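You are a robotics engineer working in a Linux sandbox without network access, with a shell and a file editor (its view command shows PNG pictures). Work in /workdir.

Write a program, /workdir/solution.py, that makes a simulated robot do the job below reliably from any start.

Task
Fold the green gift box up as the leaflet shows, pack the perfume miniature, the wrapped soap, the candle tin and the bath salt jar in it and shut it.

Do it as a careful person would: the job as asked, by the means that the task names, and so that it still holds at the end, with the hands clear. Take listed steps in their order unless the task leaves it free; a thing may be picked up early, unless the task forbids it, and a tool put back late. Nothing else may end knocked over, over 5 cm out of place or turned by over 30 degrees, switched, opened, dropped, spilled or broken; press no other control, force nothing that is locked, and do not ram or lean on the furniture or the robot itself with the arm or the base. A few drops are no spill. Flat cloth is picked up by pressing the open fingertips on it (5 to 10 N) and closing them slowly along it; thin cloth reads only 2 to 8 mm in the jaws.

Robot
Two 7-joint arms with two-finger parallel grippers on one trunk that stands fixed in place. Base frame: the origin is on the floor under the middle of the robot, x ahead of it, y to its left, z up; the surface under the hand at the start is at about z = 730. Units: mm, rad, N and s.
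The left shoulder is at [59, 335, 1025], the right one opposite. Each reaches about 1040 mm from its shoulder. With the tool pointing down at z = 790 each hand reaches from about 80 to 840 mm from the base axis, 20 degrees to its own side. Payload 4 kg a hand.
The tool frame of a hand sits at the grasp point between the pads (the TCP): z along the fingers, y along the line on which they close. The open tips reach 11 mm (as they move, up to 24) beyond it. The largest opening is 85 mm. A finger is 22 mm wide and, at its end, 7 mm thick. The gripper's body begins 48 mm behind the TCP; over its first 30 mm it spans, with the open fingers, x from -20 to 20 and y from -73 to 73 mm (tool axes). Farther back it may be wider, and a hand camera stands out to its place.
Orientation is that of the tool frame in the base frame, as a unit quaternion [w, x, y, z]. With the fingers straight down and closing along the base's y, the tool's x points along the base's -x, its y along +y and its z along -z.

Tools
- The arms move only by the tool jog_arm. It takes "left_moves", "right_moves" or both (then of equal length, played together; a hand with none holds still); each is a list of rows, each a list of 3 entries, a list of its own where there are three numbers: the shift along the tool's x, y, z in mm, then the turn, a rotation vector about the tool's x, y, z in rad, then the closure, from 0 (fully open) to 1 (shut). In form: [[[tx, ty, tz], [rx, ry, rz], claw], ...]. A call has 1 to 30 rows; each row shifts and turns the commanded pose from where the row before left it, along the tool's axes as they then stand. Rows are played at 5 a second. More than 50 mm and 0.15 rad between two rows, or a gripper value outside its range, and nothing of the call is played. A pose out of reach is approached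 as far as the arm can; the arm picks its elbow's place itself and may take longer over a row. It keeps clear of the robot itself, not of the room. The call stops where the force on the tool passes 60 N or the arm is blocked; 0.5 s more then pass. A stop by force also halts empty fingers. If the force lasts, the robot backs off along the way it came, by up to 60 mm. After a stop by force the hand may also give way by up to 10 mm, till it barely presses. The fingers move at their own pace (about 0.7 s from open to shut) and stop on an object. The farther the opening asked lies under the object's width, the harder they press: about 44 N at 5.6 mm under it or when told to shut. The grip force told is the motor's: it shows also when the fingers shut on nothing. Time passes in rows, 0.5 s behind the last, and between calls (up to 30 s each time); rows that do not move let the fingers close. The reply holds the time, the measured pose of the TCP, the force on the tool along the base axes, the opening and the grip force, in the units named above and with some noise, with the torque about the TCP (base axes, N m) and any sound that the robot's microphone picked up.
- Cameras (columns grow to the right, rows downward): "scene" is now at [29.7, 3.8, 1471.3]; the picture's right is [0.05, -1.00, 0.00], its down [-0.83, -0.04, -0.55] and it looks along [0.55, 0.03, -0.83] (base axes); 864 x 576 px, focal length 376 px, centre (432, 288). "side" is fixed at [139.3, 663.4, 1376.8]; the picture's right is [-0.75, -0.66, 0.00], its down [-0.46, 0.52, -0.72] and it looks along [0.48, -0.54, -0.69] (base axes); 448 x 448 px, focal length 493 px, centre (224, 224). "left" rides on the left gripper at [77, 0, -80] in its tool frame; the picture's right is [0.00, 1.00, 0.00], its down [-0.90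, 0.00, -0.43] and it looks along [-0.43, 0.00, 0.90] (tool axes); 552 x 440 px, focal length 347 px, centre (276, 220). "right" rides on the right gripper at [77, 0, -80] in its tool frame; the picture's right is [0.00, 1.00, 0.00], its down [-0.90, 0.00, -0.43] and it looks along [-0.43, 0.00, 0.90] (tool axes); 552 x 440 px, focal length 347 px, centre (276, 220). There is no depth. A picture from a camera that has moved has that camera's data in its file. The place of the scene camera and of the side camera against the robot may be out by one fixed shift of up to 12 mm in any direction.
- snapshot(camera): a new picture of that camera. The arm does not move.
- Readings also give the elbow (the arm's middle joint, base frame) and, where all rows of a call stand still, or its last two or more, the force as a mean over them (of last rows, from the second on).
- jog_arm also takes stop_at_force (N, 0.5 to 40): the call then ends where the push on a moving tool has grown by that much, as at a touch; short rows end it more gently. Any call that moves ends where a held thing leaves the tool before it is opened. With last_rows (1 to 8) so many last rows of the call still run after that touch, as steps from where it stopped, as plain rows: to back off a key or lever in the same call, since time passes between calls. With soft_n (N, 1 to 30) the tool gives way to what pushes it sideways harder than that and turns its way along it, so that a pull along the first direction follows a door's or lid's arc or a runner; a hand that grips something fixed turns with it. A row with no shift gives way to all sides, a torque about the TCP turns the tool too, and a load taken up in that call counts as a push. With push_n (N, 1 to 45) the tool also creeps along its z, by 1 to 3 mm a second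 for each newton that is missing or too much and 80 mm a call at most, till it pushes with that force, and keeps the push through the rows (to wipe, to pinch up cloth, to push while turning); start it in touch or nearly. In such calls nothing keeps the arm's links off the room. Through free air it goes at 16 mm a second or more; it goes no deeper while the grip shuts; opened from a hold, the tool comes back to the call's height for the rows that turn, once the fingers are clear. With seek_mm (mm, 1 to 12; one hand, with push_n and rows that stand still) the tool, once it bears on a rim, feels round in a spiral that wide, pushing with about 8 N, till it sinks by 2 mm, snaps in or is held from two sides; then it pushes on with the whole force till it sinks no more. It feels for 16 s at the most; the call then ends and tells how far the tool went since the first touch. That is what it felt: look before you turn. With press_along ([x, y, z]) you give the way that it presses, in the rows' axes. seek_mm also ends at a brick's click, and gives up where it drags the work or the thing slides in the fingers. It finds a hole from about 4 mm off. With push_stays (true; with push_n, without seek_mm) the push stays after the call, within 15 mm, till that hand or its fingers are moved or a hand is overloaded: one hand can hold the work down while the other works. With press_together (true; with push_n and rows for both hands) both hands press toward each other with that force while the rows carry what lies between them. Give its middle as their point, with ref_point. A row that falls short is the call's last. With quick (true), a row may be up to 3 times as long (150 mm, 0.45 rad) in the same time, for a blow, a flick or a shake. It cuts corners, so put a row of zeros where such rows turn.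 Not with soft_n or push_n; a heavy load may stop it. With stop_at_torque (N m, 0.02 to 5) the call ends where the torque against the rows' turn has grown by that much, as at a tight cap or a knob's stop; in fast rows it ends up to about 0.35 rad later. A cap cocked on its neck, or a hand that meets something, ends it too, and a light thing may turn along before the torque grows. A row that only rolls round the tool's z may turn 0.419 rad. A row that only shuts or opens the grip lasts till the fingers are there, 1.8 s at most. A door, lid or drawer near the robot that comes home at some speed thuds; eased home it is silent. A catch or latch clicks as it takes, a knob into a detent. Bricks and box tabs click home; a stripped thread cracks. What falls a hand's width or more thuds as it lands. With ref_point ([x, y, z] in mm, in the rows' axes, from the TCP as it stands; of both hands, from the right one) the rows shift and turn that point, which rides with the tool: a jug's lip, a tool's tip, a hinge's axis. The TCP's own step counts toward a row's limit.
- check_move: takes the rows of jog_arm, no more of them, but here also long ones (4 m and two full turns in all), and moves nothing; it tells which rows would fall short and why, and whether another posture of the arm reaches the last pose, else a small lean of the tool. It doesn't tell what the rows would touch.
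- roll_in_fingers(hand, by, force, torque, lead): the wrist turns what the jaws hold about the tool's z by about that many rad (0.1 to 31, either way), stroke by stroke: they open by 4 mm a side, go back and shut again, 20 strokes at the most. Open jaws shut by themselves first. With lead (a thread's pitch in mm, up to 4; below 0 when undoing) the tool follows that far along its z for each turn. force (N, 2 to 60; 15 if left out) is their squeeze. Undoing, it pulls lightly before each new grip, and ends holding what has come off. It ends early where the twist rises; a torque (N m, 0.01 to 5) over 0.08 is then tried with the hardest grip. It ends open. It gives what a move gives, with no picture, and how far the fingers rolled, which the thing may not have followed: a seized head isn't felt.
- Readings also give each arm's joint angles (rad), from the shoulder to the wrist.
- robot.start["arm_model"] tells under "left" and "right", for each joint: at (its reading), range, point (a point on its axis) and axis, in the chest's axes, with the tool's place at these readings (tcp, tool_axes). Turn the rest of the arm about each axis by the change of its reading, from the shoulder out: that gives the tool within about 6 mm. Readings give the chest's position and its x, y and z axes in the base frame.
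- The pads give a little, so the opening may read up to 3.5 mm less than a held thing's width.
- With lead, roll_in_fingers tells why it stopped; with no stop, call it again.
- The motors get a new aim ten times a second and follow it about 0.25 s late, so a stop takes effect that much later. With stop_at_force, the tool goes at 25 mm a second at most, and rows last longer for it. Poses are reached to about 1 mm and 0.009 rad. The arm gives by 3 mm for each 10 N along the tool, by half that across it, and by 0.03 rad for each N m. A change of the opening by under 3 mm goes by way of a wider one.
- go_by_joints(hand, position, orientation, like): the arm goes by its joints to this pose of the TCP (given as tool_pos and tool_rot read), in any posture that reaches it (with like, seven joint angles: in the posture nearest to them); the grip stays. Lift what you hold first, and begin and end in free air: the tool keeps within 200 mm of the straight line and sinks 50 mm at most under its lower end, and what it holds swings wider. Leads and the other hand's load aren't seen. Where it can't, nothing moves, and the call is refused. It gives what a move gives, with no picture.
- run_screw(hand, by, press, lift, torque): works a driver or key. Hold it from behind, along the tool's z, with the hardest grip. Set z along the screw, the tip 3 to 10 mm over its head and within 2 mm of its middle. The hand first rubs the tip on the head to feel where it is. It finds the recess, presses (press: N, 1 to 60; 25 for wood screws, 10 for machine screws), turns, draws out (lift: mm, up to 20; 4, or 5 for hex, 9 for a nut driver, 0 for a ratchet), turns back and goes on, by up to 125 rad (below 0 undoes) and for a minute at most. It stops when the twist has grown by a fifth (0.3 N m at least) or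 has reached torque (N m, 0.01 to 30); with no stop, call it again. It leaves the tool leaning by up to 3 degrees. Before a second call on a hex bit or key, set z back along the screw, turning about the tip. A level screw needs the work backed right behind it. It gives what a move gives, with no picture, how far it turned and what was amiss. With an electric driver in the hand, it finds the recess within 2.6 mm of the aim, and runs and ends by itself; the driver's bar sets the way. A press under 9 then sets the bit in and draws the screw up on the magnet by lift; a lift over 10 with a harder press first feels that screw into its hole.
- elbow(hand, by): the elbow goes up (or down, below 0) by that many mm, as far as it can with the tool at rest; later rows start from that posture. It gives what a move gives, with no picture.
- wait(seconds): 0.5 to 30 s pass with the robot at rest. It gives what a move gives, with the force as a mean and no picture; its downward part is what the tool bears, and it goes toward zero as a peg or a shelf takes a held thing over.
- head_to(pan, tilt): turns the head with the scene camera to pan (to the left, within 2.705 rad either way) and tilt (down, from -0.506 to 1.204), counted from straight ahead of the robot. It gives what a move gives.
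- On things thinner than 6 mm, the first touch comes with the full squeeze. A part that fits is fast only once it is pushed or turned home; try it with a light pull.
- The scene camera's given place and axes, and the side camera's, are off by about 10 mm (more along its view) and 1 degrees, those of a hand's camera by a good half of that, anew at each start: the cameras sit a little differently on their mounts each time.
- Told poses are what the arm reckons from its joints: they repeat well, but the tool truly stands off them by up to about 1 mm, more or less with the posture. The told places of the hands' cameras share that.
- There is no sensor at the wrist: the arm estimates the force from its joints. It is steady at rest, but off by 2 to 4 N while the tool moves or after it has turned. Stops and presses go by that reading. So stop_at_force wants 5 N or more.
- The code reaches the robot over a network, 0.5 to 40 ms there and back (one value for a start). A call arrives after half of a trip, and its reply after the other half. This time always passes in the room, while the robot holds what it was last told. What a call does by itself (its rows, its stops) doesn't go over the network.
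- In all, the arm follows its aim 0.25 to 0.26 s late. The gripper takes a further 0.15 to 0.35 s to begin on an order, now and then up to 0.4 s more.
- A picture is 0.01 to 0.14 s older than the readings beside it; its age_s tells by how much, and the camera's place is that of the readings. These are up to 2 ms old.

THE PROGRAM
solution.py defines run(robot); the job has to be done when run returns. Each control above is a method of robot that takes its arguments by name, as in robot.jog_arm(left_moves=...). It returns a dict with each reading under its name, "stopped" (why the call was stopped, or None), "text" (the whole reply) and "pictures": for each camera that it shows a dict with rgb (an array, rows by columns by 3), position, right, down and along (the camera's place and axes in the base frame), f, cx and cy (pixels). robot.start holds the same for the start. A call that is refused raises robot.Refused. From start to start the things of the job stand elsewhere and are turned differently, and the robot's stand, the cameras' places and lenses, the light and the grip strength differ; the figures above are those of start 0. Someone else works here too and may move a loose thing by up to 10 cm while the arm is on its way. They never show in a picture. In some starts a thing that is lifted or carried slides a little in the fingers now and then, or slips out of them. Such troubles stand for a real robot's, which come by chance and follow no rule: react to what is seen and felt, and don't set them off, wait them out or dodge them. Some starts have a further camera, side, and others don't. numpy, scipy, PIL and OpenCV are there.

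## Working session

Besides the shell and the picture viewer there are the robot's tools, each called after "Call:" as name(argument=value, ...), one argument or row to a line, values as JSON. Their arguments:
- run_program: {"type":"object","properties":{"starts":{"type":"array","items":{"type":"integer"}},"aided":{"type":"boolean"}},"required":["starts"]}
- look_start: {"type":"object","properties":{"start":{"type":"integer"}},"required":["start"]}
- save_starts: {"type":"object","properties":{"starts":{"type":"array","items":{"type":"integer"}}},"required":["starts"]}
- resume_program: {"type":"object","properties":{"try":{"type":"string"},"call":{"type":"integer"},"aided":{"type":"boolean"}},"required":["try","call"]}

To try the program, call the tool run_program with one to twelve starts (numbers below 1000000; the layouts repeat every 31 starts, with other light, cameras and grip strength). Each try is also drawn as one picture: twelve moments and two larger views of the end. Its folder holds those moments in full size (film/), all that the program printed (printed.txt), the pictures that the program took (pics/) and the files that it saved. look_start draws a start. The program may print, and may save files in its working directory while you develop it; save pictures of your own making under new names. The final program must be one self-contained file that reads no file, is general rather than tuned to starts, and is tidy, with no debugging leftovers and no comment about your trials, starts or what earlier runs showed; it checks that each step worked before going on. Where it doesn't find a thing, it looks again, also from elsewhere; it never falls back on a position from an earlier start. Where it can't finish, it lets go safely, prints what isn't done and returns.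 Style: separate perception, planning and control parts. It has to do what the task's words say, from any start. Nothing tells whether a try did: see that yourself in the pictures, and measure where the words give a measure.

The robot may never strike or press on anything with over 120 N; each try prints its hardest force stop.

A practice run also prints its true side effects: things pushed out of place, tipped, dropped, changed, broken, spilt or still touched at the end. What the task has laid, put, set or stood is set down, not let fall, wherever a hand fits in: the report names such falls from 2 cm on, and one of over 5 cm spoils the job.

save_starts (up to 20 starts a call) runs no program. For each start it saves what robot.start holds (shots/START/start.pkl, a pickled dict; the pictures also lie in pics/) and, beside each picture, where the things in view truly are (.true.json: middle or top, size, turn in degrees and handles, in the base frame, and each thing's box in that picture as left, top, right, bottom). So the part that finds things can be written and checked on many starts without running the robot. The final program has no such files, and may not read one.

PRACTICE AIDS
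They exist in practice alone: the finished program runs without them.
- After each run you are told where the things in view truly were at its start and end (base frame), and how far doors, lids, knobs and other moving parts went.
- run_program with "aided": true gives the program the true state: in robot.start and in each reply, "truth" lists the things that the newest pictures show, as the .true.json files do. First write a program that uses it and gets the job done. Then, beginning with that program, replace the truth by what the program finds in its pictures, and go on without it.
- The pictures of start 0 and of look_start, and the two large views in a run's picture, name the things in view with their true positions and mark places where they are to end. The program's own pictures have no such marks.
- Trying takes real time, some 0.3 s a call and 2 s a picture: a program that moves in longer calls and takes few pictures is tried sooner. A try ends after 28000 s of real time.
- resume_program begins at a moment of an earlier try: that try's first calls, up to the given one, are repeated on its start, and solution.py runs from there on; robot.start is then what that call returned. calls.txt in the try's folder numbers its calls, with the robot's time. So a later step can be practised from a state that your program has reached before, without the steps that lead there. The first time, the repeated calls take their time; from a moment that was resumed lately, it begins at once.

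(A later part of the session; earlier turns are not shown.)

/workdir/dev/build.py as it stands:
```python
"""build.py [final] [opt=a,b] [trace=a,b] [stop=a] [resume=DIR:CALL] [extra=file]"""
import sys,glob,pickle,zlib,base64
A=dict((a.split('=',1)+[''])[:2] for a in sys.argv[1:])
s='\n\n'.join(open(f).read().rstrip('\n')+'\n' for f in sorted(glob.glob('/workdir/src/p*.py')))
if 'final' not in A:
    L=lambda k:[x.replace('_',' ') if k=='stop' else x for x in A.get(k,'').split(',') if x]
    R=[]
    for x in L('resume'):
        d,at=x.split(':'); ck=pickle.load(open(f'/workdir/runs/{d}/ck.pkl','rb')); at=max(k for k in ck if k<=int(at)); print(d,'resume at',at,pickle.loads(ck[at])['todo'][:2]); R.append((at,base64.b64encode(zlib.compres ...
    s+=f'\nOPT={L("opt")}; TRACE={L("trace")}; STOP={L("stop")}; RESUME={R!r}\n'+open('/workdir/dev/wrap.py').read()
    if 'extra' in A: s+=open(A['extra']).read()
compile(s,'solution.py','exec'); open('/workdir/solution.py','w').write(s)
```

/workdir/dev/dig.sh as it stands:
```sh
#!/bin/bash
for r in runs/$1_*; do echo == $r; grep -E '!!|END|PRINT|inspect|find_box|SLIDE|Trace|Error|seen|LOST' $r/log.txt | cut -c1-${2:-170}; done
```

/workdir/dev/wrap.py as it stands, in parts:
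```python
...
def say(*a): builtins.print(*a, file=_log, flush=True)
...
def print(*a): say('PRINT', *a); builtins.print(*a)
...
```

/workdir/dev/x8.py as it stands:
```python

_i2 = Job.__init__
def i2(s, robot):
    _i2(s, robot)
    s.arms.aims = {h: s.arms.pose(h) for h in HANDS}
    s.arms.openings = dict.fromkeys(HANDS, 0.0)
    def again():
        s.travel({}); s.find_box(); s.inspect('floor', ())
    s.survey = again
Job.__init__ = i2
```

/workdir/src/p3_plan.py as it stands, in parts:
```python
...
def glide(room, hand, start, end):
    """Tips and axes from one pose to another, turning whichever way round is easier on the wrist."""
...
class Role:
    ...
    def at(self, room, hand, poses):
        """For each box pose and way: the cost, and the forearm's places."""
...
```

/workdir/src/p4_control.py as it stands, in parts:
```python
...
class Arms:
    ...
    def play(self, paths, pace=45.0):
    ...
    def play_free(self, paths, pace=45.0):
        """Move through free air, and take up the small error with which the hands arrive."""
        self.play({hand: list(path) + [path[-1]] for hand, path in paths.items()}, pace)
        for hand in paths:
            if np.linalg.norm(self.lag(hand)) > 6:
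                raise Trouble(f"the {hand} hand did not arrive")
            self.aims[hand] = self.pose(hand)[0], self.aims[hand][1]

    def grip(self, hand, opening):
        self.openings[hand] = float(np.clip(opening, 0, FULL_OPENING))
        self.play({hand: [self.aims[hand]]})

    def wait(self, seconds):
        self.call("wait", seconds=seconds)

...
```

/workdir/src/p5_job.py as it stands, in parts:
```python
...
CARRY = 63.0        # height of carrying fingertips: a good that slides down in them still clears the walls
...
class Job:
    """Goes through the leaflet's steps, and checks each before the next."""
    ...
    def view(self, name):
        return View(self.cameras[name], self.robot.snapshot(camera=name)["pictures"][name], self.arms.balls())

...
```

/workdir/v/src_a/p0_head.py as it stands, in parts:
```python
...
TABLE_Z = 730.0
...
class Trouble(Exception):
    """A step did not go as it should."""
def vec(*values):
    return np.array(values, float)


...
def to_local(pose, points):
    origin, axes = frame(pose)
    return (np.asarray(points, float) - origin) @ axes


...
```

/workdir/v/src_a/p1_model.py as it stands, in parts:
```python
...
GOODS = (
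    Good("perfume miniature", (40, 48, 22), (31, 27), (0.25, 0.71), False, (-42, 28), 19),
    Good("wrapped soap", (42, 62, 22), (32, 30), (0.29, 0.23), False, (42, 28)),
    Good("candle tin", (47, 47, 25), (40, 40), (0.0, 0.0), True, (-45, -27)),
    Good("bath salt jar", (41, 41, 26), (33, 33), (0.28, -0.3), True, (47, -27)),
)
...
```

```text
truly, at the start (base frame, mm): green gift box middle [568.0, 151.0, 731.0], turned -90.0 degrees; perfume miniature middle [378.0, -243.0, 749.0], turned 75.0 degrees; green gift box inside top [570.0, 151.0, 733.0], turned -90.0 degrees; wrapped soap middle [400.0, -162.0, 749.0], turned 79.0 degrees; candle tin middle [474.0, -270.0, 750.0], turned 75.0 degrees; bath salt jar middle [496.0, -189.0, 751.0], turned 75.0 degrees; green gift box wall top middle [450.0, 151.0, 731.0], turned to -0.0 degrees (shut 90.0, open 0.0); green gift box inner wall middle [428.0, 151.0, 731.0], turned to 0.0 degrees (shut 90.0, open 0.0); green gift box front wall middle [473.0, 151.0, 731.0], turned to -0.0 degrees (shut 90.0, open 0.0); green gift box right front ear middle [472.0, 36.0, 731.0], turned to 0.0 degrees (shut 90.0, open 0.0); goods board middle [435.0, -215.0, 734.0], turned 75.0 degrees; green gift box right side middle [568.0, 35.0, 731.0], turned to 0.0 degrees (shut 90.0, open 0.0); green gift box left front ear middle [472.0, 266.0, 731.0], turned to -0.0 degrees (shut 90.0, open 0.0); green gift box left side middle [569.0, 267.0, 731.0], turned to 0.0 degrees (shut 90.0, open 0.0); green gift box back wall middle [664.0, 151.0, 731.0], turned to -0.0 degrees (shut 90.0, open 0.0); green gift box right back ear middle [663.0, 36.0, 731.0], turned to 0.0 degrees (shut 90.0, open 0.0)
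truly, at the end (base frame, mm): green gift box middle [555.0, -14.0, 731.0], turned 8.0 degrees; perfume miniature middle [502.0, 8.0, 744.0], turned 98.0 degrees; green gift box inside top [555.0, -12.0, 733.0], turned 8.0 degrees; wrapped soap middle [593.0, 18.0, 744.0], turned 98.0 degrees; candle tin middle [514.0, -48.0, 745.0], turned 157.0 degrees; bath salt jar middle [607.0, -34.0, 746.0], turned 172.0 degrees; goods board middle [435.0, -215.0, 734.0], turned 75.0 degrees; green gift box left front ear middle [493.0, -97.0, 750.0], turned to 89.5 degrees (shut 90.0, open 0.0); green gift box left back ear middle [471.0, 48.0, 750.0], turned to 90.3 degrees (shut 90.0, open 0.0); green gift box wall top middle [566.0, -87.0, 770.0], turned to 87.3 degrees (shut 90.0, open 0.0)
truly, parts that move: green gift box wall top turns from 90 (shut) to 0 (open) degrees: -0 at the start, -0 to 98.4 on the way, 87.3 at the end; green gift box inner wall turns from 90 (shut) to 0 (open) degrees: 0 at the start, 0 to 109 on the way, 91.6 at the end; green gift box front wall turns from 90 (shut) to 0 (open) degrees: -0 at the start, -0 to 90.8 on the way, 89.2 at the end; green gift box right front ear turns from 90 (shut) to 0 (open) degrees: 0 at the start, -77.9 to 156.8 on the way, 89.5 at the end; green gift box right side turns from 90 (shut) to 0 (open) degrees: 0 at the start, 0 to 160.3 on the way, 90.7 at the end; green gift box left front ear turns from 90 (shut) to 0 (open) degrees: -0 at the start, -77.9 to 152.1 on the way, 89.5 at the end; green gift box left side turns from 90 (shut) to 0 (open) degrees: 0 at the start, 0 to 160.3 on the way, 90.5 at the end; green gift box back wall turns from 90 (shut) to 0 (open) degrees: -0 at the start, -0.4 to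 91.1 on the way, 87 at the end

start 2025: the program ran to its end; ended at 687 s after 489 calls; force stops 0; side effects: none; picture: runs/083_start2025/film.png
truly, at the start (base frame, mm): green gift box middle [514.0, 169.0, 731.0], turned -16.0 degrees; perfume miniature middle [479.0, -116.0, 749.0], turned 4.0 degrees; green gift box inside top [514.0, 170.0, 733.0], turned -16.0 degrees; wrapped soap middle [563.0, -110.0, 749.0], turned 8.0 degrees; candle tin middle [486.0, -216.0, 750.0], turned 4.0 degrees; bath salt jar middle [570.0, -210.0, 751.0], turned 4.0 degrees; green gift box front wall middle [487.0, 77.0, 731.0], turned to -0.0 degrees (shut 90.0, open 0.0); green gift box back wall middle [541.0, 261.0, 731.0], turned to -0.0 degrees (shut 90.0, open 0.0); green gift box right side middle [625.0, 136.0, 731.0], turned to 0.0 degrees (shut 90.0, open 0.0); green gift box wall top middle [481.0, 55.0, 731.0], turned to -0.0 degrees (shut 90.0, open 0.0); green gift box left side middle [403.0, 201.0, 731.0], turned to 0.0 degrees (shut 90.0, open 0.0); green gift box inner wall middle [475.0, 34.0, 731.0], turned to 0.0 degrees (shut 90.0, open 0.0); green gift box right front ear middle [598.0, 44.0, 731.0], turned to 0.0 degrees (shut 90.0, open 0.0); green gift box right back ear middle [651.0, 228.0, 731.0], turned to 0.0 degrees (shut 90.0, open 0.0); green gift box left front ear middle [376.0, 108.0, 731.0], turned to 0.0 degrees (shut 90.0, open 0.0); green gift box left back ear middle [430.0, 292.0, 731.0], turned to 0.0 degrees (shut 90.0, open 0.0)
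truly, at the end (base frame, mm): green gift box middle [514.0, 184.0, 731.0], turned 5.0 degrees; perfume miniature middle [462.0, 206.0, 744.0], turned 95.0 degrees; green gift box inside top [514.0, 186.0, 733.0], turned 5.0 degrees; wrapped soap middle [551.0, 215.0, 744.0], turned 93.0 degrees; candle tin middle [473.0, 153.0, 745.0], turned 99.0 degrees; bath salt jar middle [564.0, 162.0, 746.0], turned 99.0 degrees; green gift box left back ear middle [434.0, 252.0, 750.0], turned to 89.3 degrees (shut 90.0, open 0.0); green gift box back wall middle [508.0, 262.0, 751.0], turned to 86.9 degrees (shut 90.0, open 0.0); green gift box left lid wing middle [424.0, 182.0, 752.0], turned to 97.3 degrees (shut 90.0, open 0.0); green gift box left side middle [419.0, 177.0, 751.0], turned to 91.7 degrees (shut 90.0, open 0.0); green gift box lid middle [514.0, 191.0, 766.0], turned to 95.7 degrees (shut 90.0, open 0.0); green gift box right back ear middle [583.0, 264.0, 750.0], turned to 89.2 degrees (shut 90.0, open 0.0); green gift box left front ear middle [448.0, 105.0, 750.0], turned to 89.5 degrees (shut 90.0, open 0.0); goods board middle [524.0, -161.0, 734.0], turned 4.0 degrees; green gift box wall top middle [520.0, 111.0, 770.0], turned to 88.2 degrees (shut 90.0, open 0.0); green gift box right lid wing middle [604.0, 197.0, 752.0], turned to 94.1 degrees (shut 90.0, open 0.0)
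truly, parts that move: green gift box front wall turns from 90 (shut) to 0 (open) degrees: -0 at the start, -0 to 90.8 on the way, 89.2 at the end; green gift box back wall turns from 90 (shut) to 0 (open) degrees: -0 at the start, -0.2 to 91.1 on the way, 86.9 at the end; green gift box right side turns from 90 (shut) to 0 (open) degrees: 0 at the start, 0 to 160.5 on the way, 90 at the end; green gift box wall top turns from 90 (shut) to 0 (open) degrees: -0 at the start, -0 to 98.9 on the way, 88.2 at the end; green gift box left side turns from 90 (shut) to 0 (open) degrees: 0 at the start, 0 to 160.4 on the way, 91.7 at the end; green gift box inner wall turns from 90 (shut) to 0 (open) degrees: 0 at the start, 0 to 109 on the way, 90.8 at the end; green gift box right front ear turns from 90 (shut) to 0 (open) degrees: 0 at the start, -78.4 to 153.8 on the way, 89.5 at the end; green gift box right back ear turns from 90 (shut) to 0 (open) degrees: 0 at the start, -78.3 to 161 on the way, 89.2 at the end

start 2027: the program ran to its end; ended at 613 s after 436 calls; force stops 0; side effects: none; picture: runs/083_start2027/film.png
truly, at the start (base frame, mm): green gift box middle [619.0, 81.0, 731.0], turned -37.0 degrees; perfume miniature middle [343.0, -163.0, 749.0], turned -14.0 degrees; green gift box inside top [620.0, 83.0, 733.0], turned -37.0 degrees; wrapped soap middle [424.0, -184.0, 749.0], turned -10.0 degrees; candle tin middle [318.0, -260.0, 750.0], turned -14.0 degrees; bath salt jar middle [399.0, -281.0, 751.0], turned -14.0 degrees; green gift box left side middle [526.0, 151.0, 731.0], turned to 0.0 degrees (shut 90.0, open 0.0); green gift box left front ear middle [469.0, 73.0, 731.0], turned to 0.0 degrees (shut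 90.0, open 0.0); green gift box left back ear middle [584.0, 226.0, 731.0], turned to 0.0 degrees (shut 90.0, open 0.0); green gift box front wall middle [561.0, 5.0, 731.0], turned to -0.0 degrees (shut 90.0, open 0.0); green gift box wall top middle [548.0, -13.0, 731.0], turned to -0.0 degrees (shut 90.0, open 0.0); green gift box back wall middle [676.0, 158.0, 731.0], turned to -0.0 degrees (shut 90.0, open 0.0); green gift box inner wall middle [535.0, -31.0, 731.0], turned to 0.0 degrees (shut 90.0, open 0.0); green gift box left lid wing middle [647.0, 296.0, 731.0], turned to 0.0 degrees (shut 90.0, open 0.0); green gift box right side middle [711.0, 12.0, 731.0], turned to 0.0 degrees (shut 90.0, open 0.0); green gift box right front ear middle [653.0, -65.0, 731.0], turned to 0.0 degrees (shut 90.0, open 0.0)
truly, at the end (base frame, mm): green gift box middle [596.0, 37.0, 731.0], turned 4.0 degrees; perfume miniature middle [543.0, 58.0, 744.0], turned 94.0 degrees; green gift box inside top [596.0, 39.0, 733.0], turned 4.0 degrees; wrapped soap middle [635.0, 66.0, 744.0], turned 94.0 degrees; candle tin middle [553.0, 6.0, 745.0], turned -100.0 degrees; bath salt jar middle [646.0, 11.0, 746.0], turned -40.0 degrees; goods board middle [372.0, -220.0, 734.0], turned -14.0 degrees; green gift box left back ear middle [516.0, 105.0, 750.0], turned to 89.3 degrees (shut 90.0, open 0.0)
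truly, parts that move: green gift box left side turns from 90 (shut) to 0 (open) degrees: 0 at the start, 0 to 159.8 on the way, 90.6 at the end; green gift box left front ear turns from 90 (shut) to 0 (open) degrees: 0 at the start, -76.1 to 156.8 on the way, 89.5 at the end; green gift box left back ear turns from 90 (shut) to 0 (open) degrees: 0 at the start, -76.1 to 164.2 on the way, 89.3 at the end; green gift box front wall turns from 90 (shut) to 0 (open) degrees: -0 at the start, -0 to 90.8 on the way, 89.2 at the end; green gift box wall top turns from 90 (shut) to 0 (open) degrees: -0 at the start, -0 to 98.4 on the way, 87.9 at the end; green gift box back wall turns from 90 (shut) to 0 (open) degrees: -0 at the start, -0.2 to 90.8 on the way, 86.9 at the end; green gift box inner wall turns from 90 (shut) to 0 (open) degrees: 0 at the start, 0 to 106.3 on the way, 91 at the end; green gift box left lid wing turns from 90 (shut) to 0 (open) degrees: 0 at the start, 0 to 170.7 on the way, 96.1 at the end

start 2028: the program ran to its end; ended at 623 s after 447 calls; force stops 0; side effects: none; picture: runs/083_start2028/film.png
truly, at the start (base frame, mm): green gift box middle [645.0, 67.0, 731.0], turned -10.0 degrees; perfume miniature middle [380.0, -194.0, 749.0], turned 121.0 degrees; green gift box inside top [646.0, 69.0, 733.0], turned -10.0 degrees; wrapped soap middle [337.0, -122.0, 749.0], turned 125.0 degrees; candle tin middle [466.0, -142.0, 750.0], turned 121.0 degrees; bath salt jar middle [422.0, -71.0, 751.0], turned 121.0 degrees; green gift box left side middle [531.0, 87.0, 731.0], turned to 0.0 degrees (shut 90.0, open 0.0); green gift box left back ear middle [548.0, 180.0, 731.0], turned to 0.0 degrees (shut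 90.0, open 0.0); green gift box left front ear middle [515.0, -8.0, 731.0], turned to 0.0 degrees (shut 90.0, open 0.0); green gift box back wall middle [662.0, 161.0, 731.0], turned to -0.0 degrees (shut 90.0, open 0.0); green gift box left lid wing middle [573.0, 271.0, 731.0], turned to 0.0 degrees (shut 90.0, open 0.0); green gift box front wall middle [629.0, -27.0, 731.0], turned to -0.0 degrees (shut 90.0, open 0.0); green gift box lid middle [677.0, 251.0, 731.0], turned to 0.0 degrees (shut 90.0, open 0.0); gift box leaflet middle [831.0, -236.0, 863.0], turned -140.0 degrees; green gift box wall top middle [625.0, -49.0, 731.0], turned to -0.0 degrees (shut 90.0, open 0.0); goods board middle [399.0, -133.0, 734.0], turned 121.0 degrees
truly, at the end (base frame, mm): green gift box middle [585.0, 131.0, 731.0], turned -168.0 degrees; perfume miniature middle [639.0, 115.0, 744.0], turned -78.0 degrees; green gift box inside top [585.0, 130.0, 733.0], turned -168.0 degrees; wrapped soap middle [548.0, 97.0, 744.0], turned -77.0 degrees; candle tin middle [622.0, 167.0, 745.0], turned 44.0 degrees; bath salt jar middle [534.0, 149.0, 746.0], turned 44.0 degrees; green gift box right front ear middle [498.0, 188.0, 750.0], turned to 89.5 degrees (shut 90.0, open 0.0); goods board middle [399.0, -133.0, 734.0], turned 121.0 degrees; green gift box wall top middle [569.0, 203.0, 770.0], turned to 87.9 degrees (shut 90.0, open 0.0); green gift box front wall middle [569.0, 206.0, 751.0], turned to 89.2 degrees (shut 90.0, open 0.0); green gift box inner wall middle [570.0, 199.0, 751.0], turned to 91.0 degrees (shut 90.0, open 0.0); green gift box lid flap middle [571.0, 195.0, 748.0], turned to 83.8 degrees (shut 90.0, open 0.0); green gift box right side middle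 [491.0, 111.0, 751.0], turned to 90.9 degrees (shut 90.0, open 0.0); green gift box right lid wing middle [498.0, 107.0, 752.0], turned to 97.3 degrees (shut 90.0, open 0.0); green gift box left front ear middle [640.0, 218.0, 750.0], turned to 89.5 degrees (shut 90.0, open 0.0); green gift box lid middle [586.0, 124.0, 766.0], turned to 95.6 degrees (shut 90.0, open 0.0)
truly, parts that move: green gift box left side turns from 90 (shut) to 0 (open) degrees: 0 at the start, 0 to 160.2 on the way, 91.4 at the end; green gift box left back ear turns from 90 (shut) to 0 (open) degrees: 0 at the start, -77.5 to 162.4 on the way, 90.7 at the end; green gift box left front ear turns from 90 (shut) to 0 (open) degrees: 0 at the start, -77.6 to 151.4 on the way, 89.5 at the end; green gift box back wall turns from 90 (shut) to 0 (open) degrees: -0 at the start, -0.2 to 90.9 on the way, 87 at the end; green gift box left lid wing turns from 90 (shut) to 0 (open) degrees: 0 at the start, 0 to 166.3 on the way, 93.5 at the end; green gift box front wall turns from 90 (shut) to 0 (open) degrees: -0 at the start, -0 to 90.8 on the way, 89.2 at the end; green gift box lid turns from 90 (shut) to 0 (open) degrees: 0 at the start, -0.3 to 95.6 on the way, 95.6 at the end; green gift box wall top turns from 90 (shut) to 0 (open) degrees: -0 at the start, -0 to 98.8 on the way, 87.9 at the end

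start 2030: the program ran to its end; ended at 613 s after 437 calls; force stops 0; side effects: none; picture: runs/083_start2030/film.png
truly, at the start (base frame, mm): green gift box middle [449.0, 257.0, 731.0], turned -65.0 degrees; perfume miniature middle [653.0, -153.0, 749.0], turned -90.0 degrees; green gift box inside top [451.0, 257.0, 733.0], turned -65.0 degrees; wrapped soap middle [653.0, -237.0, 749.0], turned -86.0 degrees; candle tin middle [553.0, -154.0, 750.0], turned -90.0 degrees; bath salt jar middle [553.0, -238.0, 751.0], turned -90.0 degrees; goods board middle [605.0, -196.0, 734.0], turned -90.0 degrees; green gift box right side middle [498.0, 152.0, 731.0], turned to 0.0 degrees (shut 90.0, open 0.0); green gift box right back ear middle [584.0, 192.0, 731.0], turned to 0.0 degrees (shut 90.0, open 0.0); green gift box back wall middle [536.0, 297.0, 731.0], turned to -0.0 degrees (shut 90.0, open 0.0); green gift box right front ear middle [411.0, 111.0, 731.0], turned to 0.0 degrees (shut 90.0, open 0.0); green gift box front wall middle [362.0, 216.0, 731.0], turned to -0.0 degrees (shut 90.0, open 0.0); green gift box right lid wing middle [665.0, 240.0, 731.0], turned to 0.0 degrees (shut 90.0, open 0.0); green gift box wall top middle [342.0, 206.0, 731.0], turned to -0.0 degrees (shut 90.0, open 0.0); green gift box lid middle [618.0, 336.0, 731.0], turned to 0.0 degrees (shut 90.0, open 0.0); green gift box inner wall middle [322.0, 197.0, 731.0], turned to 0.0 degrees (shut 90.0, open 0.0)
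truly, at the end (base frame, mm): green gift box middle [471.0, 70.0, 731.0], turned -5.0 degrees; perfume miniature middle [442.0, 100.0, 744.0], turned -95.0 degrees; green gift box inside top [471.0, 72.0, 733.0], turned -5.0 degrees; wrapped soap middle [516.0, 93.0, 744.0], turned -95.0 degrees; candle tin middle [424.0, 44.0, 745.0], turned -5.0 degrees; bath salt jar middle [516.0, 39.0, 746.0], turned -5.0 degrees; green gift box left back ear middle [403.0, 150.0, 750.0], turned to 89.3 degrees (shut 90.0, open 0.0); green gift box back wall middle [478.0, 147.0, 751.0], turned to 86.9 degrees (shut 90.0, open 0.0); green gift box left lid wing middle [381.0, 83.0, 752.0], turned to 97.1 degrees (shut 90.0, open 0.0); green gift box left side middle [375.0, 79.0, 751.0], turned to 90.5 degrees (shut 90.0, open 0.0); green gift box right back ear middle [552.0, 137.0, 750.0], turned to 89.3 degrees (shut 90.0, open 0.0); green gift box lid middle [471.0, 77.0, 766.0], turned to 95.7 degrees (shut 90.0, open 0.0); goods board middle [605.0, -196.0, 734.0], turned -90.0 degrees
truly, parts that move: green gift box right side turns from 90 (shut) to 0 (open) degrees: 0 at the start, 0 to 160.2 on the way, 90.7 at the end; green gift box right back ear turns from 90 (shut) to 0 (open) degrees: 0 at the start, -77.3 to 163.6 on the way, 89.3 at the end; green gift box back wall turns from 90 (shut) to 0 (open) degrees: -0 at the start, -0.2 to 91.1 on the way, 86.9 at the end; green gift box right front ear turns from 90 (shut) to 0 (open) degrees: 0 at the start, -77.4 to 160.5 on the way, 89.5 at the end; green gift box front wall turns from 90 (shut) to 0 (open) degrees: -0 at the start, -0 to 90.8 on the way, 89.2 at the end; green gift box right lid wing turns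 from 90 (shut) to 0 (open) degrees: 0 at the start, 0 to 172 on the way, 97.4 at the end; green gift box wall top turns from 90 (shut) to 0 (open) degrees: -0 at the start, -0 to 98.5 on the way, 87.9 at the end; green gift box lid turns from 90 (shut) to 0 (open) degrees: 0 at the start, -0.5 to 95.7 on the way, 95.7 at the end

start 2031: the program ran to its end; ended at 681 s after 493 calls; force stops 0; side effects: none; picture: runs/083_start2031/film.png
truly, at the start (base frame, mm): green gift box middle [611.0, 226.0, 731.0], turned -41.0 degrees; perfume miniature middle [492.0, -106.0, 749.0], turned -39.0 degrees; green gift box inside top [612.0, 227.0, 733.0], turned -41.0 degrees; wrapped soap middle [558.0, -159.0, 749.0], turned -35.0 degrees; candle tin middle [429.0, -184.0, 750.0], turned -39.0 degrees; bath salt jar middle [495.0, -237.0, 751.0], turned -39.0 degrees; green gift box wall top middle [533.0, 137.0, 731.0], turned to -0.0 degrees (shut 90.0, open 0.0); green gift box front wall middle [548.0, 154.0, 731.0], turned to -0.0 degrees (shut 90.0, open 0.0); green gift box inner wall middle [519.0, 120.0, 731.0], turned to 0.0 degrees (shut 90.0, open 0.0); goods board middle [495.0, -170.0, 734.0], turned -39.0 degrees; green gift box left front ear middle [460.0, 229.0, 731.0], turned to 0.0 degrees (shut 90.0, open 0.0); green gift box left side middle [523.0, 302.0, 731.0], turned to 0.0 degrees (shut 90.0, open 0.0); green gift box right front ear middle [634.0, 77.0, 731.0], turned to 0.0 degrees (shut 90.0, open 0.0); green gift box right side middle [698.0, 150.0, 731.0], turned to 0.0 degrees (shut 90.0, open 0.0); green gift box back wall middle [674.0, 298.0, 731.0], turned to -0.0 degrees (shut 90.0, open 0.0);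 green gift box left back ear middle [586.0, 373.0, 731.0], turned to 0.0 degrees (shut 90.0, open 0.0)
truly, at the end (base frame, mm): green gift box middle [441.0, 75.0, 731.0], turned -54.0 degrees; perfume miniature middle [444.0, 119.0, 744.0], turned -144.0 degrees; green gift box inside top [443.0, 76.0, 733.0], turned -54.0 degrees; wrapped soap middle [488.0, 59.0, 744.0], turned -144.0 degrees; candle tin middle [393.0, 97.0, 745.0], turned -3.0 degrees; bath salt jar middle [444.0, 24.0, 746.0], turned -3.0 degrees; green gift box left side middle [384.0, 153.0, 751.0], turned to 90.4 degrees (shut 90.0, open 0.0); green gift box left lid wing middle [392.0, 151.0, 752.0], turned to 94.6 degrees (shut 90.0, open 0.0); green gift box left back ear middle [457.0, 178.0, 750.0], turned to 89.3 degrees (shut 90.0, open 0.0); goods board middle [495.0, -170.0, 734.0], turned -39.0 degrees; green gift box left front ear middle [339.0, 90.0, 750.0], turned to 89.5 degrees (shut 90.0, open 0.0); green gift box back wall middle [504.0, 121.0, 751.0], turned to 86.9 degrees (shut 90.0, open 0.0); green gift box lid middle [447.0, 79.0, 766.0], turned to 95.7 degrees (shut 90.0, open 0.0); green gift box wall top middle [382.0, 31.0, 770.0], turned to 88.3 degrees (shut 90.0, open 0.0); green gift box lid flap middle [389.0, 36.0, 748.0], turned to 83.6 degrees (shut 90.0, open 0.0); green gift box inner wall middle [385.0, 34.0, 751.0], turned to 90.7 degrees (shut 90.0, open 0.0)
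truly, parts that move: green gift box wall top turns from 90 (shut) to 0 (open) degrees: -0 at the start, -0 to 98.5 on the way, 88.3 at the end; green gift box front wall turns from 90 (shut) to 0 (open) degrees: -0 at the start, -0 to 90.8 on the way, 89.2 at the end; green gift box inner wall turns from 90 (shut) to 0 (open) degrees: 0 at the start, 0 to 109.7 on the way, 90.7 at the end; green gift box left front ear turns from 90 (shut) to 0 (open) degrees: 0 at the start, -76.9 to 153.6 on the way, 89.5 at the end; green gift box left side turns from 90 (shut) to 0 (open) degrees: 0 at the start, 0 to 160.1 on the way, 90.4 at the end; green gift box right front ear turns from 90 (shut) to 0 (open) degrees: 0 at the start, -77.6 to 157.1 on the way, 89.5 at the end; green gift box right side turns from 90 (shut) to 0 (open) degrees: 0 at the start, 0 to 160.3 on the way, 90.8 at the end; green gift box back wall turns from 90 (shut) to 0 (open) degrees: -0 at the start, -0.3 to 90.7 on the way, 86.9 at the end
```

```bash
cd /workdir && sed -i 's/|seen|LOST/|seen|LOST|drag/' dev/dig.sh && dev/dig.sh 083 190 | grep -v SLIDE; cat runs/083_*/printed.txt
cat > dev/ends.py <<'EOF'
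import sys,glob
from PIL import Image, ImageDraw
ds=sorted(glob.glob(f'/workdir/runs/{sys.argv[1]}_*')); W,H=400,260
im=Image.new('RGB',(W*4,H*((len(ds)+3)//4)))
for i,d in enumerate(ds):
    f=Image.open(d+'/film.png').convert('RGB'); t=f.crop((970,400,1270,595)).resize((W,H),Image.LANCZOS)
    fs=sorted(glob.glob(d+'/film/*'))
    ImageDraw.Draw(t).text((60,4),d.split('/')[-1],fill='yellow'); im.paste(t,(W*(i%4),H*(i//4)))
print(fs); im.save('/workdir/v/ends.png')
EOF
python3 dev/ends.py 083
```

```text
== runs/083_start2015
END #439 t598 real 1066 cpu 42 Ls92 Rs90 Lfe90 Rfe90 Lbe89 Rbe89 FW89 WT86 IW92 BW87 Lid96 Lw95 Rw95 Fl84 todo []
== runs/083_start2017
  !! #354 t476 the bath salt jar is not in the fingers
END #432 t601 real 1131 cpu 42 Ls91 Rs91 Lfe90 Rfe90 Lbe89 Rbe89 FW89 WT88 IW91 BW87 Lid96 Lw95 Rw98 Fl84 todo []
== runs/083_start2018
  !! #21 t50 the pictures of the blank do not agree
 #27 find_box
END #465 t654 real 1170 cpu 43 Ls90 Rs91 Lfe90 Rfe90 Lbe90 Rbe90 FW89 WT89 IW92 BW87 Lid96 Lw95 Rw97 Fl82 todo []
== runs/083_start2020
END #438 t609 real 1122 cpu 40 Ls90 Rs90 Lfe90 Rfe90 Lbe89 Rbe89 FW89 WT88 IW91 BW87 Lid96 Lw96 Rw97 Fl84 todo []
== runs/083_start2021
   seen perfume miniature [ 2.7 -0.4] 1 tilt 0
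   seen perfume miniature [ 3.1 -3. ] -2 tilt 0
   seen perfume miniature [2.9 0.6] 1 tilt 0
END #425 t575 real 1042 cpu 39 Ls91 Rs91 Lfe90 Rfe90 Lbe89 Rbe89 FW89 WT85 IW94 BW87 Lid96 Lw96 Rw98 Fl84 todo []
== runs/083_start2022
END #424 t592 real 1032 cpu 33 Ls91 Rs91 Lfe90 Rfe90 Lbe89 Rbe89 FW89 WT89 IW90 BW87 Lid96 Lw94 Rw98 Fl84 todo []
== runs/083_start2024
END #430 t610 real 1137 cpu 45 Ls90 Rs91 Lfe90 Rfe90 Lbe90 Rbe90 FW89 WT87 IW92 BW87 Lid96 Lw96 Rw98 Fl84 todo []
== runs/083_start2025
 #100 inspect left front ear
  !! #106 t158 the left front ear stands at 52 degrees
 #111 inspect left front ear
  !! #338 t468 the left hand did not arrive
END #489 t687 real 1226 cpu 48 Ls92 Rs90 Lfe90 Rfe90 Lbe89 Rbe89 FW89 WT88 IW91 BW87 Lid96 Lw97 Rw94 Fl84 todo []
== runs/083_start2027
 #123 inspect left front ear
END #436 t613 real 1136 cpu 37 Ls91 Rs91 Lfe90 Rfe90 Lbe89 Rbe89 FW89 WT88 IW91 BW87 Lid96 Lw96 Rw98 Fl84 todo []
== runs/083_start2028
 #174 inspect right front ear
END #447 t623 real 1104 cpu 44 Ls91 Rs91 Lfe90 Rfe90 Lbe91 Rbe90 FW89 WT88 IW91 BW87 Lid96 Lw94 Rw97 Fl84 todo []
== runs/083_start2030
 #142 inspect right back ear
END #437 t613 real 1072 cpu 40 Ls90 Rs91 Lfe90 Rfe90 Lbe89 Rbe89 FW89 WT88 IW91 BW87 Lid96 Lw97 Rw97 Fl84 todo []
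== runs/083_start2031
 #256 inspect right wing
  !! #262 t360 the right wing stands at 1 degrees
 #267 inspect right wing
END #493 t681 real 1222 cpu 46 Ls90 Rs91 Lfe90 Rfe90 Lbe89 Rbe89 FW89 WT88 IW91 BW87 Lid96 Lw95 Rw97 Fl84 todo []
['/workdir/runs/083_start2031/film/00_0s.png', '/workdir/runs/083_start2031/film/01_56s.png', '/workdir/runs/083_start2031/film/02_111s.png', '/workdir/runs/083_start2031/film/03_207s.png', '/workdir/runs/083_start2031/film/04_294s.png', '/workdir/runs/083_start2031/film/05_349s.png', '/workdir/runs/083_start2031/film/06_382s.png', '/workdir/runs/083_start2031/film/07_437s.png', '/workdir/runs/083_start2031/film/08_485s.png', '/workdir/runs/083_start2031/film/09_581s.png', '/workdir/runs/083_start2031/film/10_608s.png', '/workdir/runs/083_start2031/film/11_681s.png']
```

```bash
cd /workdir && cat > dev/ends.py <<'EOF'
import sys,glob,re
import numpy as np
from PIL import Image, ImageDraw
ds=[d for a in sys.argv[1:] for d in sorted(glob.glob(f'/workdir/runs/{a}_*'))]; W,H,C=250,220,6
im=Image.new('RGB',(W*C,H*((len(ds)+C-1)//C)))
for i,d in enumerate(ds):
    f=Image.open(sorted(glob.glob(d+'/film/*'))[-1]).convert('RGB'); a=np.asarray(f).astype(int)
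    import cv2
    g=((a[...,1]>1.25*a[...,0])&(a[...,1]>1.05*a[...,2])&(a[...,1]>25)).astype(np.uint8)
    g=cv2.morphologyEx(g,cv2.MORPH_CLOSE,np.ones((3,3),np.uint8))
    n,l,st,c=cv2.connectedComponentsWithStats(g); k=1+np.argmax(st[1:,4]); x,y=c[k]; s=f.width/864
    t=f.crop((int(x-85*s),int(y-75*s),int(x+85*s),int(y+75*s))).resize((W,H),Image.LANCZOS)
    ImageDraw.Draw(t).text((4,4),d.split('/')[-1],fill='red'); im.paste(t,(W*(i%C),H*(i//C)))
im.save('/workdir/v/ends.png')
EOF
python3 dev/ends.py 080 083; grep -h -i -E 'left the|leaves|slip|lost from|has left|no longer' runs/0[5-8]*/log.txt | cut -c1-200 | sort | uniq -c | sort -rn | head -20; grep -l -i -E 'left the|leaves|slip|has left|no longer' runs/0[5-8]*/log.txt
```

```text
      1   !! #521 t658 stopped in row 1 (left hand): the held thing left the tool; the commanded pose is now the measured one
      1   !! #429 t594 stopped in row 2 (left hand): the held thing left the tool; the commanded pose is now the measured one
      1   !! #412 t593 stopped in row 1 (left hand): the held thing left the tool; the commanded pose is now the measured one
      1   !! #336 t462 stopped in row 4 (left hand): the held thing left the tool; the commanded pose is now the measured one
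      1   !! #297 t407 stopped in row 5 (left hand): the held thing left the tool; the commanded pose is now the measured one
      1   !! #296 t403 stopped in row 4 (left hand): the held thing left the tool; the commanded pose is now the measured one
      1     #521 stopped in row 1 (left hand): the held thing left the tool; the commanded pose is now the measured one
      1     #429 stopped in row 2 (left hand): the held thing left the tool; the commanded pose is now the measured one
      1     #412 stopped in row 1 (left hand): the held thing left the tool; the commanded pose is now the measured one
      1     #336 stopped in row 4 (left hand): the held thing left the tool; the commanded pose is now the measured one
      1     #297 stopped in row 5 (left hand): the held thing left the tool; the commanded pose is now the measured one
      1     #296 stopped in row 4 (left hand): the held thing left the tool; the commanded pose is now the measured one
runs/064_start0/log.txt
runs/067_start24/log.txt
runs/067_start5/log.txt
runs/075_start31/log.txt
runs/076_start31/log.txt
```

View /workdir/v/ends.png

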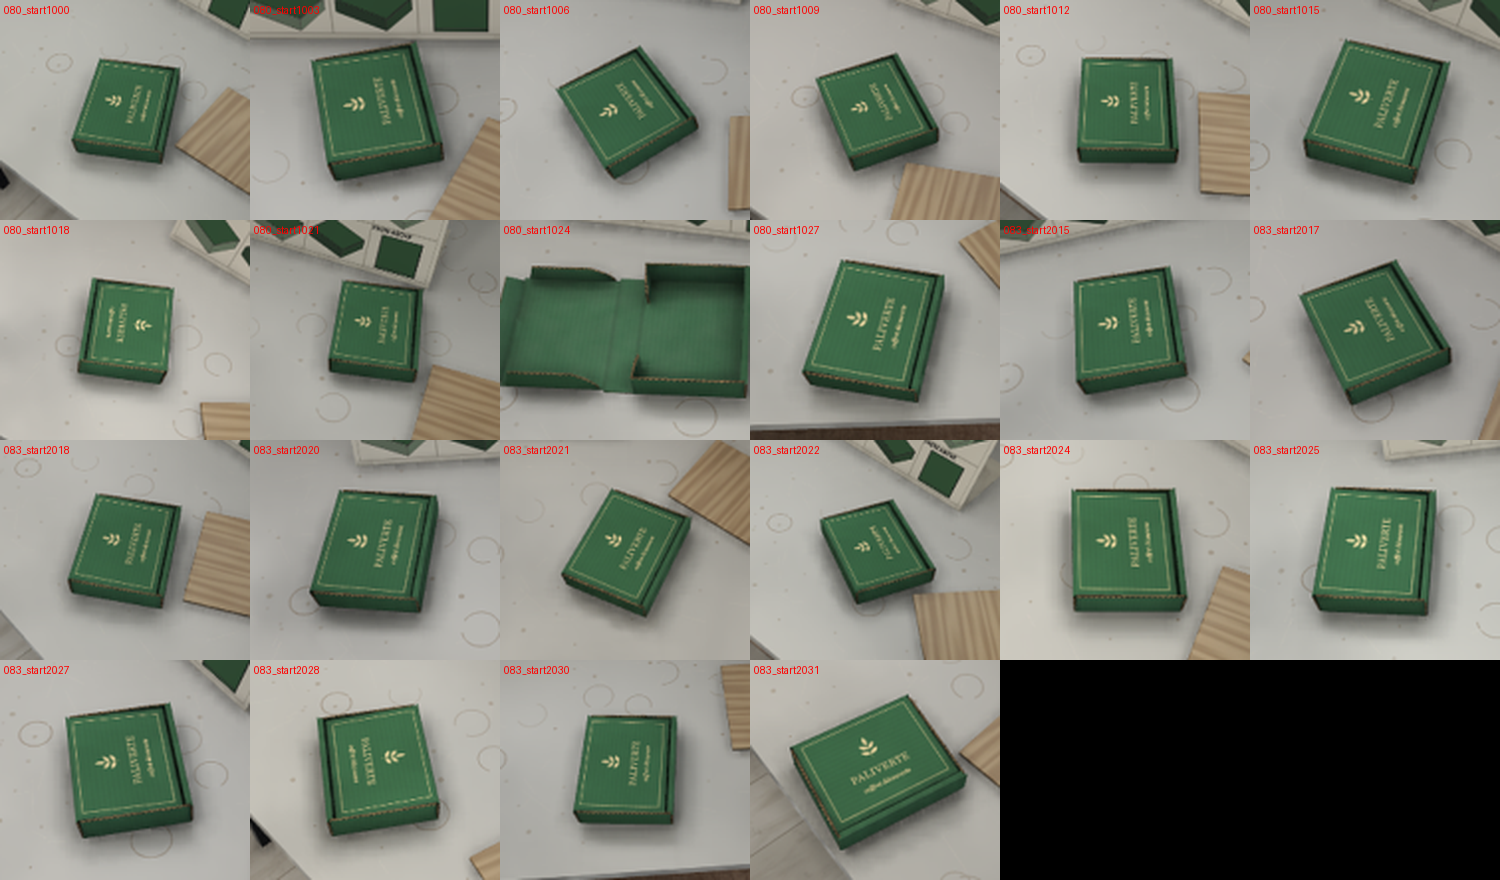

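```bash
cd /workdir && for r in 064_start0 067_start24 067_start5 075_start31 076_start31; do echo == $r; grep -B3 -A7 '!!.*held thing' runs/$r/log.txt | cut -c1-190; tail -1 runs/$r/log.txt | cut -c1-200; done; grep -B3 -A6 '!!' runs/083_start2025/log.txt | cut -c1-200
```

```text
== 064_start0
 #312 t426 perfume miniature
 #330 t451 wrapped soap
    #336 stopped in row 4 (left hand): the held thing left the tool; the commanded pose is now the measured one
  !! #336 t462 stopped in row 4 (left hand): the held thing left the tool; the commanded pose is now the measured one
  trouble    t462  |l -218.0,-108.1,51.2 F0,0,0
@342
#342 t466 GOODS cost 0.1 box [526, 180, 57]: l [-42, -27] cam0 lean0@-90
 #342 t466 wrapped soap
 #360 t488 candle tin
 #376 t510 bath salt jar
  !! #392 t532 the bath salt jar is not in its place
--
#506 t632 GOODS cost 0.1 box [525, 179, 56]: l [-42, -27] cam0 lean0@-90
 #506 t632 wrapped soap
    #521 stopped in row 1 (left hand): the held thing left the tool; the commanded pose is now the measured one
  !! #521 t658 stopped in row 1 (left hand): the held thing left the tool; the commanded pose is now the measured one
  trouble    t658  |l 41.4,9.3,5.1 F0,0,0 w30.0
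@531
#531 t666 GOODS cost 0.1 box [525, 178, 56]: l [-42, -27] cam0 lean0@-90
 #531 t666 wrapped soap
  !! #544 t692 the wrapped soap is not in the fingers
  trouble    t692  |l 41.8,-4.8,6.8 F1,-2,2 w28.9
@554
END #566 t718 real 1306 cpu 66 Ls90 Rs91 Lfe90 Rfe90 Lbe94 Rbe94 FW89 WT86 IW93 Lw95 Rw95 Fl52 todo ['goods', 'lid']
== 067_start24
#403 t576 GOODS cost 0.5 box [642, 73, 0]: l [-42, -27] cam0 lean0@-90
 #403 t576 wrapped soap
    #412 stopped in row 1 (left hand): the held thing left the tool; the commanded pose is now the measured one
  !! #412 t593 stopped in row 1 (left hand): the held thing left the tool; the commanded pose is now the measured one
  trouble    t593  |l 43.2,27.7,6.7 F0,0,0 w28.7
@422
#422 t600 LID cost 0.4 box [641, 73, 0]: l [0, 300] cam90 lean0@-90; r [2, -22] cam-90 lean10@-90
    #429 stopped in row 5 (right hand): the arm was blocked (hand on something outside); the commanded pose is now the measured one
  !! #429 t610 stopped in row 5 (right hand): the arm was blocked (hand on something outside); the commanded pose is now the measured one
  trouble    t610 BW0 Lid-0 Lw98 Rw98 Fl51 |l 0.0,300.0,17.7 F-0,0,-1 |r 6.7,-20.8,17.8 F0,0,0
  look44 slr  err [ 0.8 -1.3  0.6] BW-3/0 Lid3/-0 Fl50/51 0.2s
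END #484 t710 real 1233 cpu 51 Ls90 Rs91 Lfe90 Rfe90 Lbe89 Rbe89 FW89 WT90 IW91 BW87 Lid96 Lw98 Rw97 Fl82 todo []
== 067_start5
  !! #428 t593 the left hand did not arrive
  trouble    t593  |l -38.6,23.7,13.9 F2,-1,-17 w52.8
    #429 stopped in row 2 (left hand): the held thing left the tool; the commanded pose is now the measured one
  !! #429 t594 stopped in row 2 (left hand): the held thing left the tool; the commanded pose is now the measured one
  trouble    t594  |l -38.6,25.0,16.8 F0,0,0 w50.0
@435
#435 t598 LID cost 0.4 box [491, 209, 5]: l [0, 300] cam90 lean0@-90; r [2, -22] cam-90 lean10@-90
  look48 slr  err [-0.8  0.1 -0.2] BW88/87 Lid90/96 Fl68/84 2.9s
END #479 t681 real 1153 cpu 53 Ls91 Rs90 Lfe90 Rfe90 Lbe89 Rbe89 FW89 WT88 IW91 BW87 Lid96 Lw95 Rw95 Fl84 todo []
END #479 t681 real 1153 cpu 53 Ls91 Rs90 Lfe90 Rfe90 Lbe89 Rbe89 FW89 WT88 IW91 BW87 Lid96 Lw95 Rw95 Fl84 todo []
== 075_start31
#288 t386 GOODS cost 0.2 box [525, 178, 60]: l [-42, -27] cam0 lean0@-90
 #290 t392 perfume miniature
    #296 stopped in row 4 (left hand): the held thing left the tool; the commanded pose is now the measured one
  !! #296 t403 stopped in row 4 (left hand): the held thing left the tool; the commanded pose is now the measured one
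  trouble    t403  |l -306.1,-92.8,51.4 F0,0,0
@302
#302 t406 GOODS cost 0.2 box [525, 179, 60]: l [-42, -27] cam180 lean0@-90
 #302 t406 perfume miniature
 #318 t425 wrapped soap
 #334 t447 candle tin
  !! #345 t466 the candle tin met something over its place
END #520 t645 real 1262 cpu 51 Ls89 Rs91 Lfe90 Rfe90 Lbe95 Rbe86 FW89 WT89 IW90 Lw94 Rw96 Fl50 todo ['goods', 'lid']
== 076_start31
#289 t390 GOODS cost 0.2 box [525, 178, 60]: l [-42, -27] cam0 lean0@-90
 #291 t396 perfume miniature
    #297 stopped in row 5 (left hand): the held thing left the tool; the commanded pose is now the measured one
  !! #297 t407 stopped in row 5 (left hand): the held thing left the tool; the commanded pose is now the measured one
  trouble    t407  |l -306.4,-92.5,65.5 F0,0,0
  after      t407  |l -306.4,-92.5,65.5 F0,0,0
{'perfume miniature': ([445.0, -127.0, 749.0], 0), 'wrapped soap': ([498.0, -61.0, 749.0], 0), 'candle tin': ([522.0, -189.0, 750.0], 0), 'bath salt jar': ([576.0, -124.0, 751.0], 0)}
@303
#303 t410 GOODS cost 0.2 box [525, 179, 60]: l [-42, -27] cam180 lean0@-90
 #303 t410 perfume miniature
  after      t429  |l -40.0,29.4,105.1 F-1,-1,-0 w50.4
END #374 t503 real 159 cpu 14 Ls91 Rs91 Lfe90 Rfe90 Lbe95 Rbe93 FW89 WT89 IW90 Lw94 Rw96 Fl50 todo ['lid']
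  look8 slr  err [ 0.1 -0.6 -0.4] Lfe53/52 0.2s
 #100 inspect left front ear
  look9 lsls  err [-0.4  0.2 -0.4] Lfe52/52 0.3s
  !! #106 t158 the left front ear stands at 52 degrees
  trouble    t158 Lfe52 |l -52.4,-76.7,131.5 F0,0,0
  look10 slr  err [-0.6  0.3 -0.4] Lfe52/52 0.2s
 #111 inspect left front ear
  look11 lsls  err [-0.3  0.3 -0.4] Lfe52/52 0.3s
@118
#118 t170 LEFT FRONT EAR cost 0.3 box [518, 183, -24]: r [-140, -70] cam0 lean0@-90; l [40, 35] cam90 lean27@90
--
@332
#332 t456 GOODS cost 0.5 box [415, 206, -125]: r [-42, -27] cam90 lean0@-90
 #334 t460 perfume miniature
  !! #338 t468 the left hand did not arrive
  trouble    t468  |l 226.7,250.3,20.6 F5,-3,-12 w60.7
@345
#345 t473 GOODS cost 0.5 box [415, 204, -125]: r [-42, -27] cam180 lean0@-90
 #347 t476 perfume miniature
 #367 t502 wrapped soap
 #387 t527 candle tin
```

```bash
cd /workdir && cat > dev/mkdrop.sh <<'EOF'
#!/bin/bash
cat dev/x8.py > v/x9.py
cat >> v/x9.py <<E2

DROPS = $1
_carry = Job.carry
def carry(s, hand, tip, axes):
    k = GOODS.index(s.held[1]) if s.held else None
    if k not in DROPS: return _carry(s, hand, tip, axes)
    part = DROPS.pop(k)
    lifted, there = ((vec(*at[:2], TABLE_Z + CARRY), turned) for at, turned in (s.arms.aims[hand], (tip, axes)))
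    poses, count = glide(s.room, hand, lifted, there); path = list(zip(*poses(100)))
    n = min(range(101), key=lambda i: abs(to_local(s.box.pose, path[i][0])[1] - part))
    s.arms.play({hand: [lifted]}, 12); s.arms.play_free({hand: path[:n:10] + [path[n]]}, 30)
    s.arms.grip(hand, 75); s.arms.wait(1); s.arms.grip(hand, 0); s.view(hand); s.view('scene')
    t = s.robot.T.get(GOODS[k].name); say('   DROPPED', GOODS[k].name, to_local(s.box.pose, t['centre']), 'tilt', t['tilt'])
    raise Trouble('dropped')
Job.carry = carry
E2
python3 dev/build.py opt=ck,goods trace=drag stop=lid resume=081_start1024:296 extra=v/x9.py
EOF
chmod +x dev/mkdrop.sh; dev/mkdrop.sh '{0:-100, 1:-62, 2:-92, 3:-60}'
```

```text
081_start1024 resume at 295 ['goods', 'lid']
```

Call:
resume_program(
  try="080_start1024",
  call=298,
  aided=true,
)

```text
start 1024: the program ran to its end; ended at 756 s after 241 calls; force stops 0; side effects: wrapped soap was let fall 4 cm into its place; picture: runs/084_start1024/film.png
truly, at the start (base frame, mm): green gift box middle [487.0, 192.0, 731.0], turned 47.0 degrees; perfume miniature middle [560.0, -215.0, 749.0], turned 176.0 degrees; green gift box inside top [486.0, 193.0, 733.0], turned 47.0 degrees; wrapped soap middle [477.0, -208.0, 749.0], turned 180.0 degrees; candle tin middle [568.0, -115.0, 750.0], turned 176.0 degrees; bath salt jar middle [484.0, -109.0, 751.0], turned 176.0 degrees; green gift box right side middle [567.0, 276.0, 731.0], turned to 0.0 degrees (shut 90.0, open 0.0); green gift box back wall middle [418.0, 257.0, 731.0], turned to -0.0 degrees (shut 90.0, open 0.0); green gift box front wall middle [557.0, 126.0, 731.0], turned to -0.0 degrees (shut 90.0, open 0.0); green gift box wall top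 middle [573.0, 111.0, 731.0], turned to -0.0 degrees (shut 90.0, open 0.0); green gift box right back ear middle [497.0, 341.0, 731.0], turned to 0.0 degrees (shut 90.0, open 0.0); goods board middle [522.0, -164.0, 734.0], turned 176.0 degrees; green gift box right front ear middle [637.0, 210.0, 731.0], turned to 0.0 degrees (shut 90.0, open 0.0); green gift box left side middle [408.0, 108.0, 731.0], turned to 0.0 degrees (shut 90.0, open 0.0); green gift box inner wall middle [589.0, 96.0, 731.0], turned to 0.0 degrees (shut 90.0, open 0.0); green gift box left back ear middle [339.0, 173.0, 731.0], turned to 0.0 degrees (shut 90.0, open 0.0)
truly, at the end (base frame, mm): green gift box middle [512.0, 74.0, 731.0], turned -2.0 degrees; perfume miniature middle [481.0, 103.0, 744.0], turned -93.0 degrees; green gift box inside top [512.0, 76.0, 733.0], turned -2.0 degrees; wrapped soap middle [527.0, 31.0, 754.0], turned 95.0 degrees; candle tin middle [570.0, -114.0, 750.0], turned 175.0 degrees; bath salt jar middle [487.0, -105.0, 751.0], turned 174.0 degrees; green gift box left lid wing middle [428.0, 266.0, 746.0], turned to 96.9 degrees (shut 90.0, open 0.0); green gift box lid flap middle [521.0, 341.0, 743.0], turned to 52.0 degrees (shut 90.0, open 0.0); green gift box lid middle [518.0, 261.0, 732.0], turned to 0.0 degrees (shut 90.0, open 0.0); green gift box left back ear middle [440.0, 148.0, 750.0], turned to 94.1 degrees (shut 90.0, open 0.0); green gift box back wall middle [515.0, 170.0, 731.0], turned to -0.0 degrees (shut 90.0, open 0.0); green gift box right lid wing middle [609.0, 260.0, 746.0], turned to 94.7 degrees (shut 90.0, open 0.0); goods board middle [523.0, -162.0, 734.0], turned 175.0 degrees; green gift box left side middle [416.0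, 78.0, 751.0], turned to 91.5 degrees (shut 90.0, open 0.0); green gift box right back ear middle [588.0, 143.0, 750.0], turned to 95.1 degrees (shut 90.0, open 0.0)
truly, parts that move: green gift box right side turns from 90 (shut) to 0 (open) degrees: 0 at the start, 0 to 91.8 on the way, 91.8 at the end; green gift box back wall turns from 90 (shut) to 0 (open) degrees: -0 at the start, -0 to -0 on the way, -0 at the end; green gift box front wall turns from 90 (shut) to 0 (open) degrees: -0 at the start, -0 to 89.2 on the way, 89.2 at the end; green gift box wall top turns from 90 (shut) to 0 (open) degrees: -0 at the start, -0 to 88.5 on the way, 88.4 at the end; green gift box right back ear turns from 90 (shut) to 0 (open) degrees: 0 at the start, 0 to 95.2 on the way, 95.1 at the end; green gift box right front ear turns from 90 (shut) to 0 (open) degrees: 0 at the start, 0 to 89.5 on the way, 89.5 at the end; green gift box left side turns from 90 (shut) to 0 (open) degrees: 0 at the start, 0 to 91.5 on the way, 91.5 at the end; green gift box inner wall turns from 90 (shut) to 0 (open) degrees: 0 at the start, 0 to 90.5 on the way, 90.5 at the end
Giving up, since the wrapped soap cannot be found. Not done: goods, lid
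```

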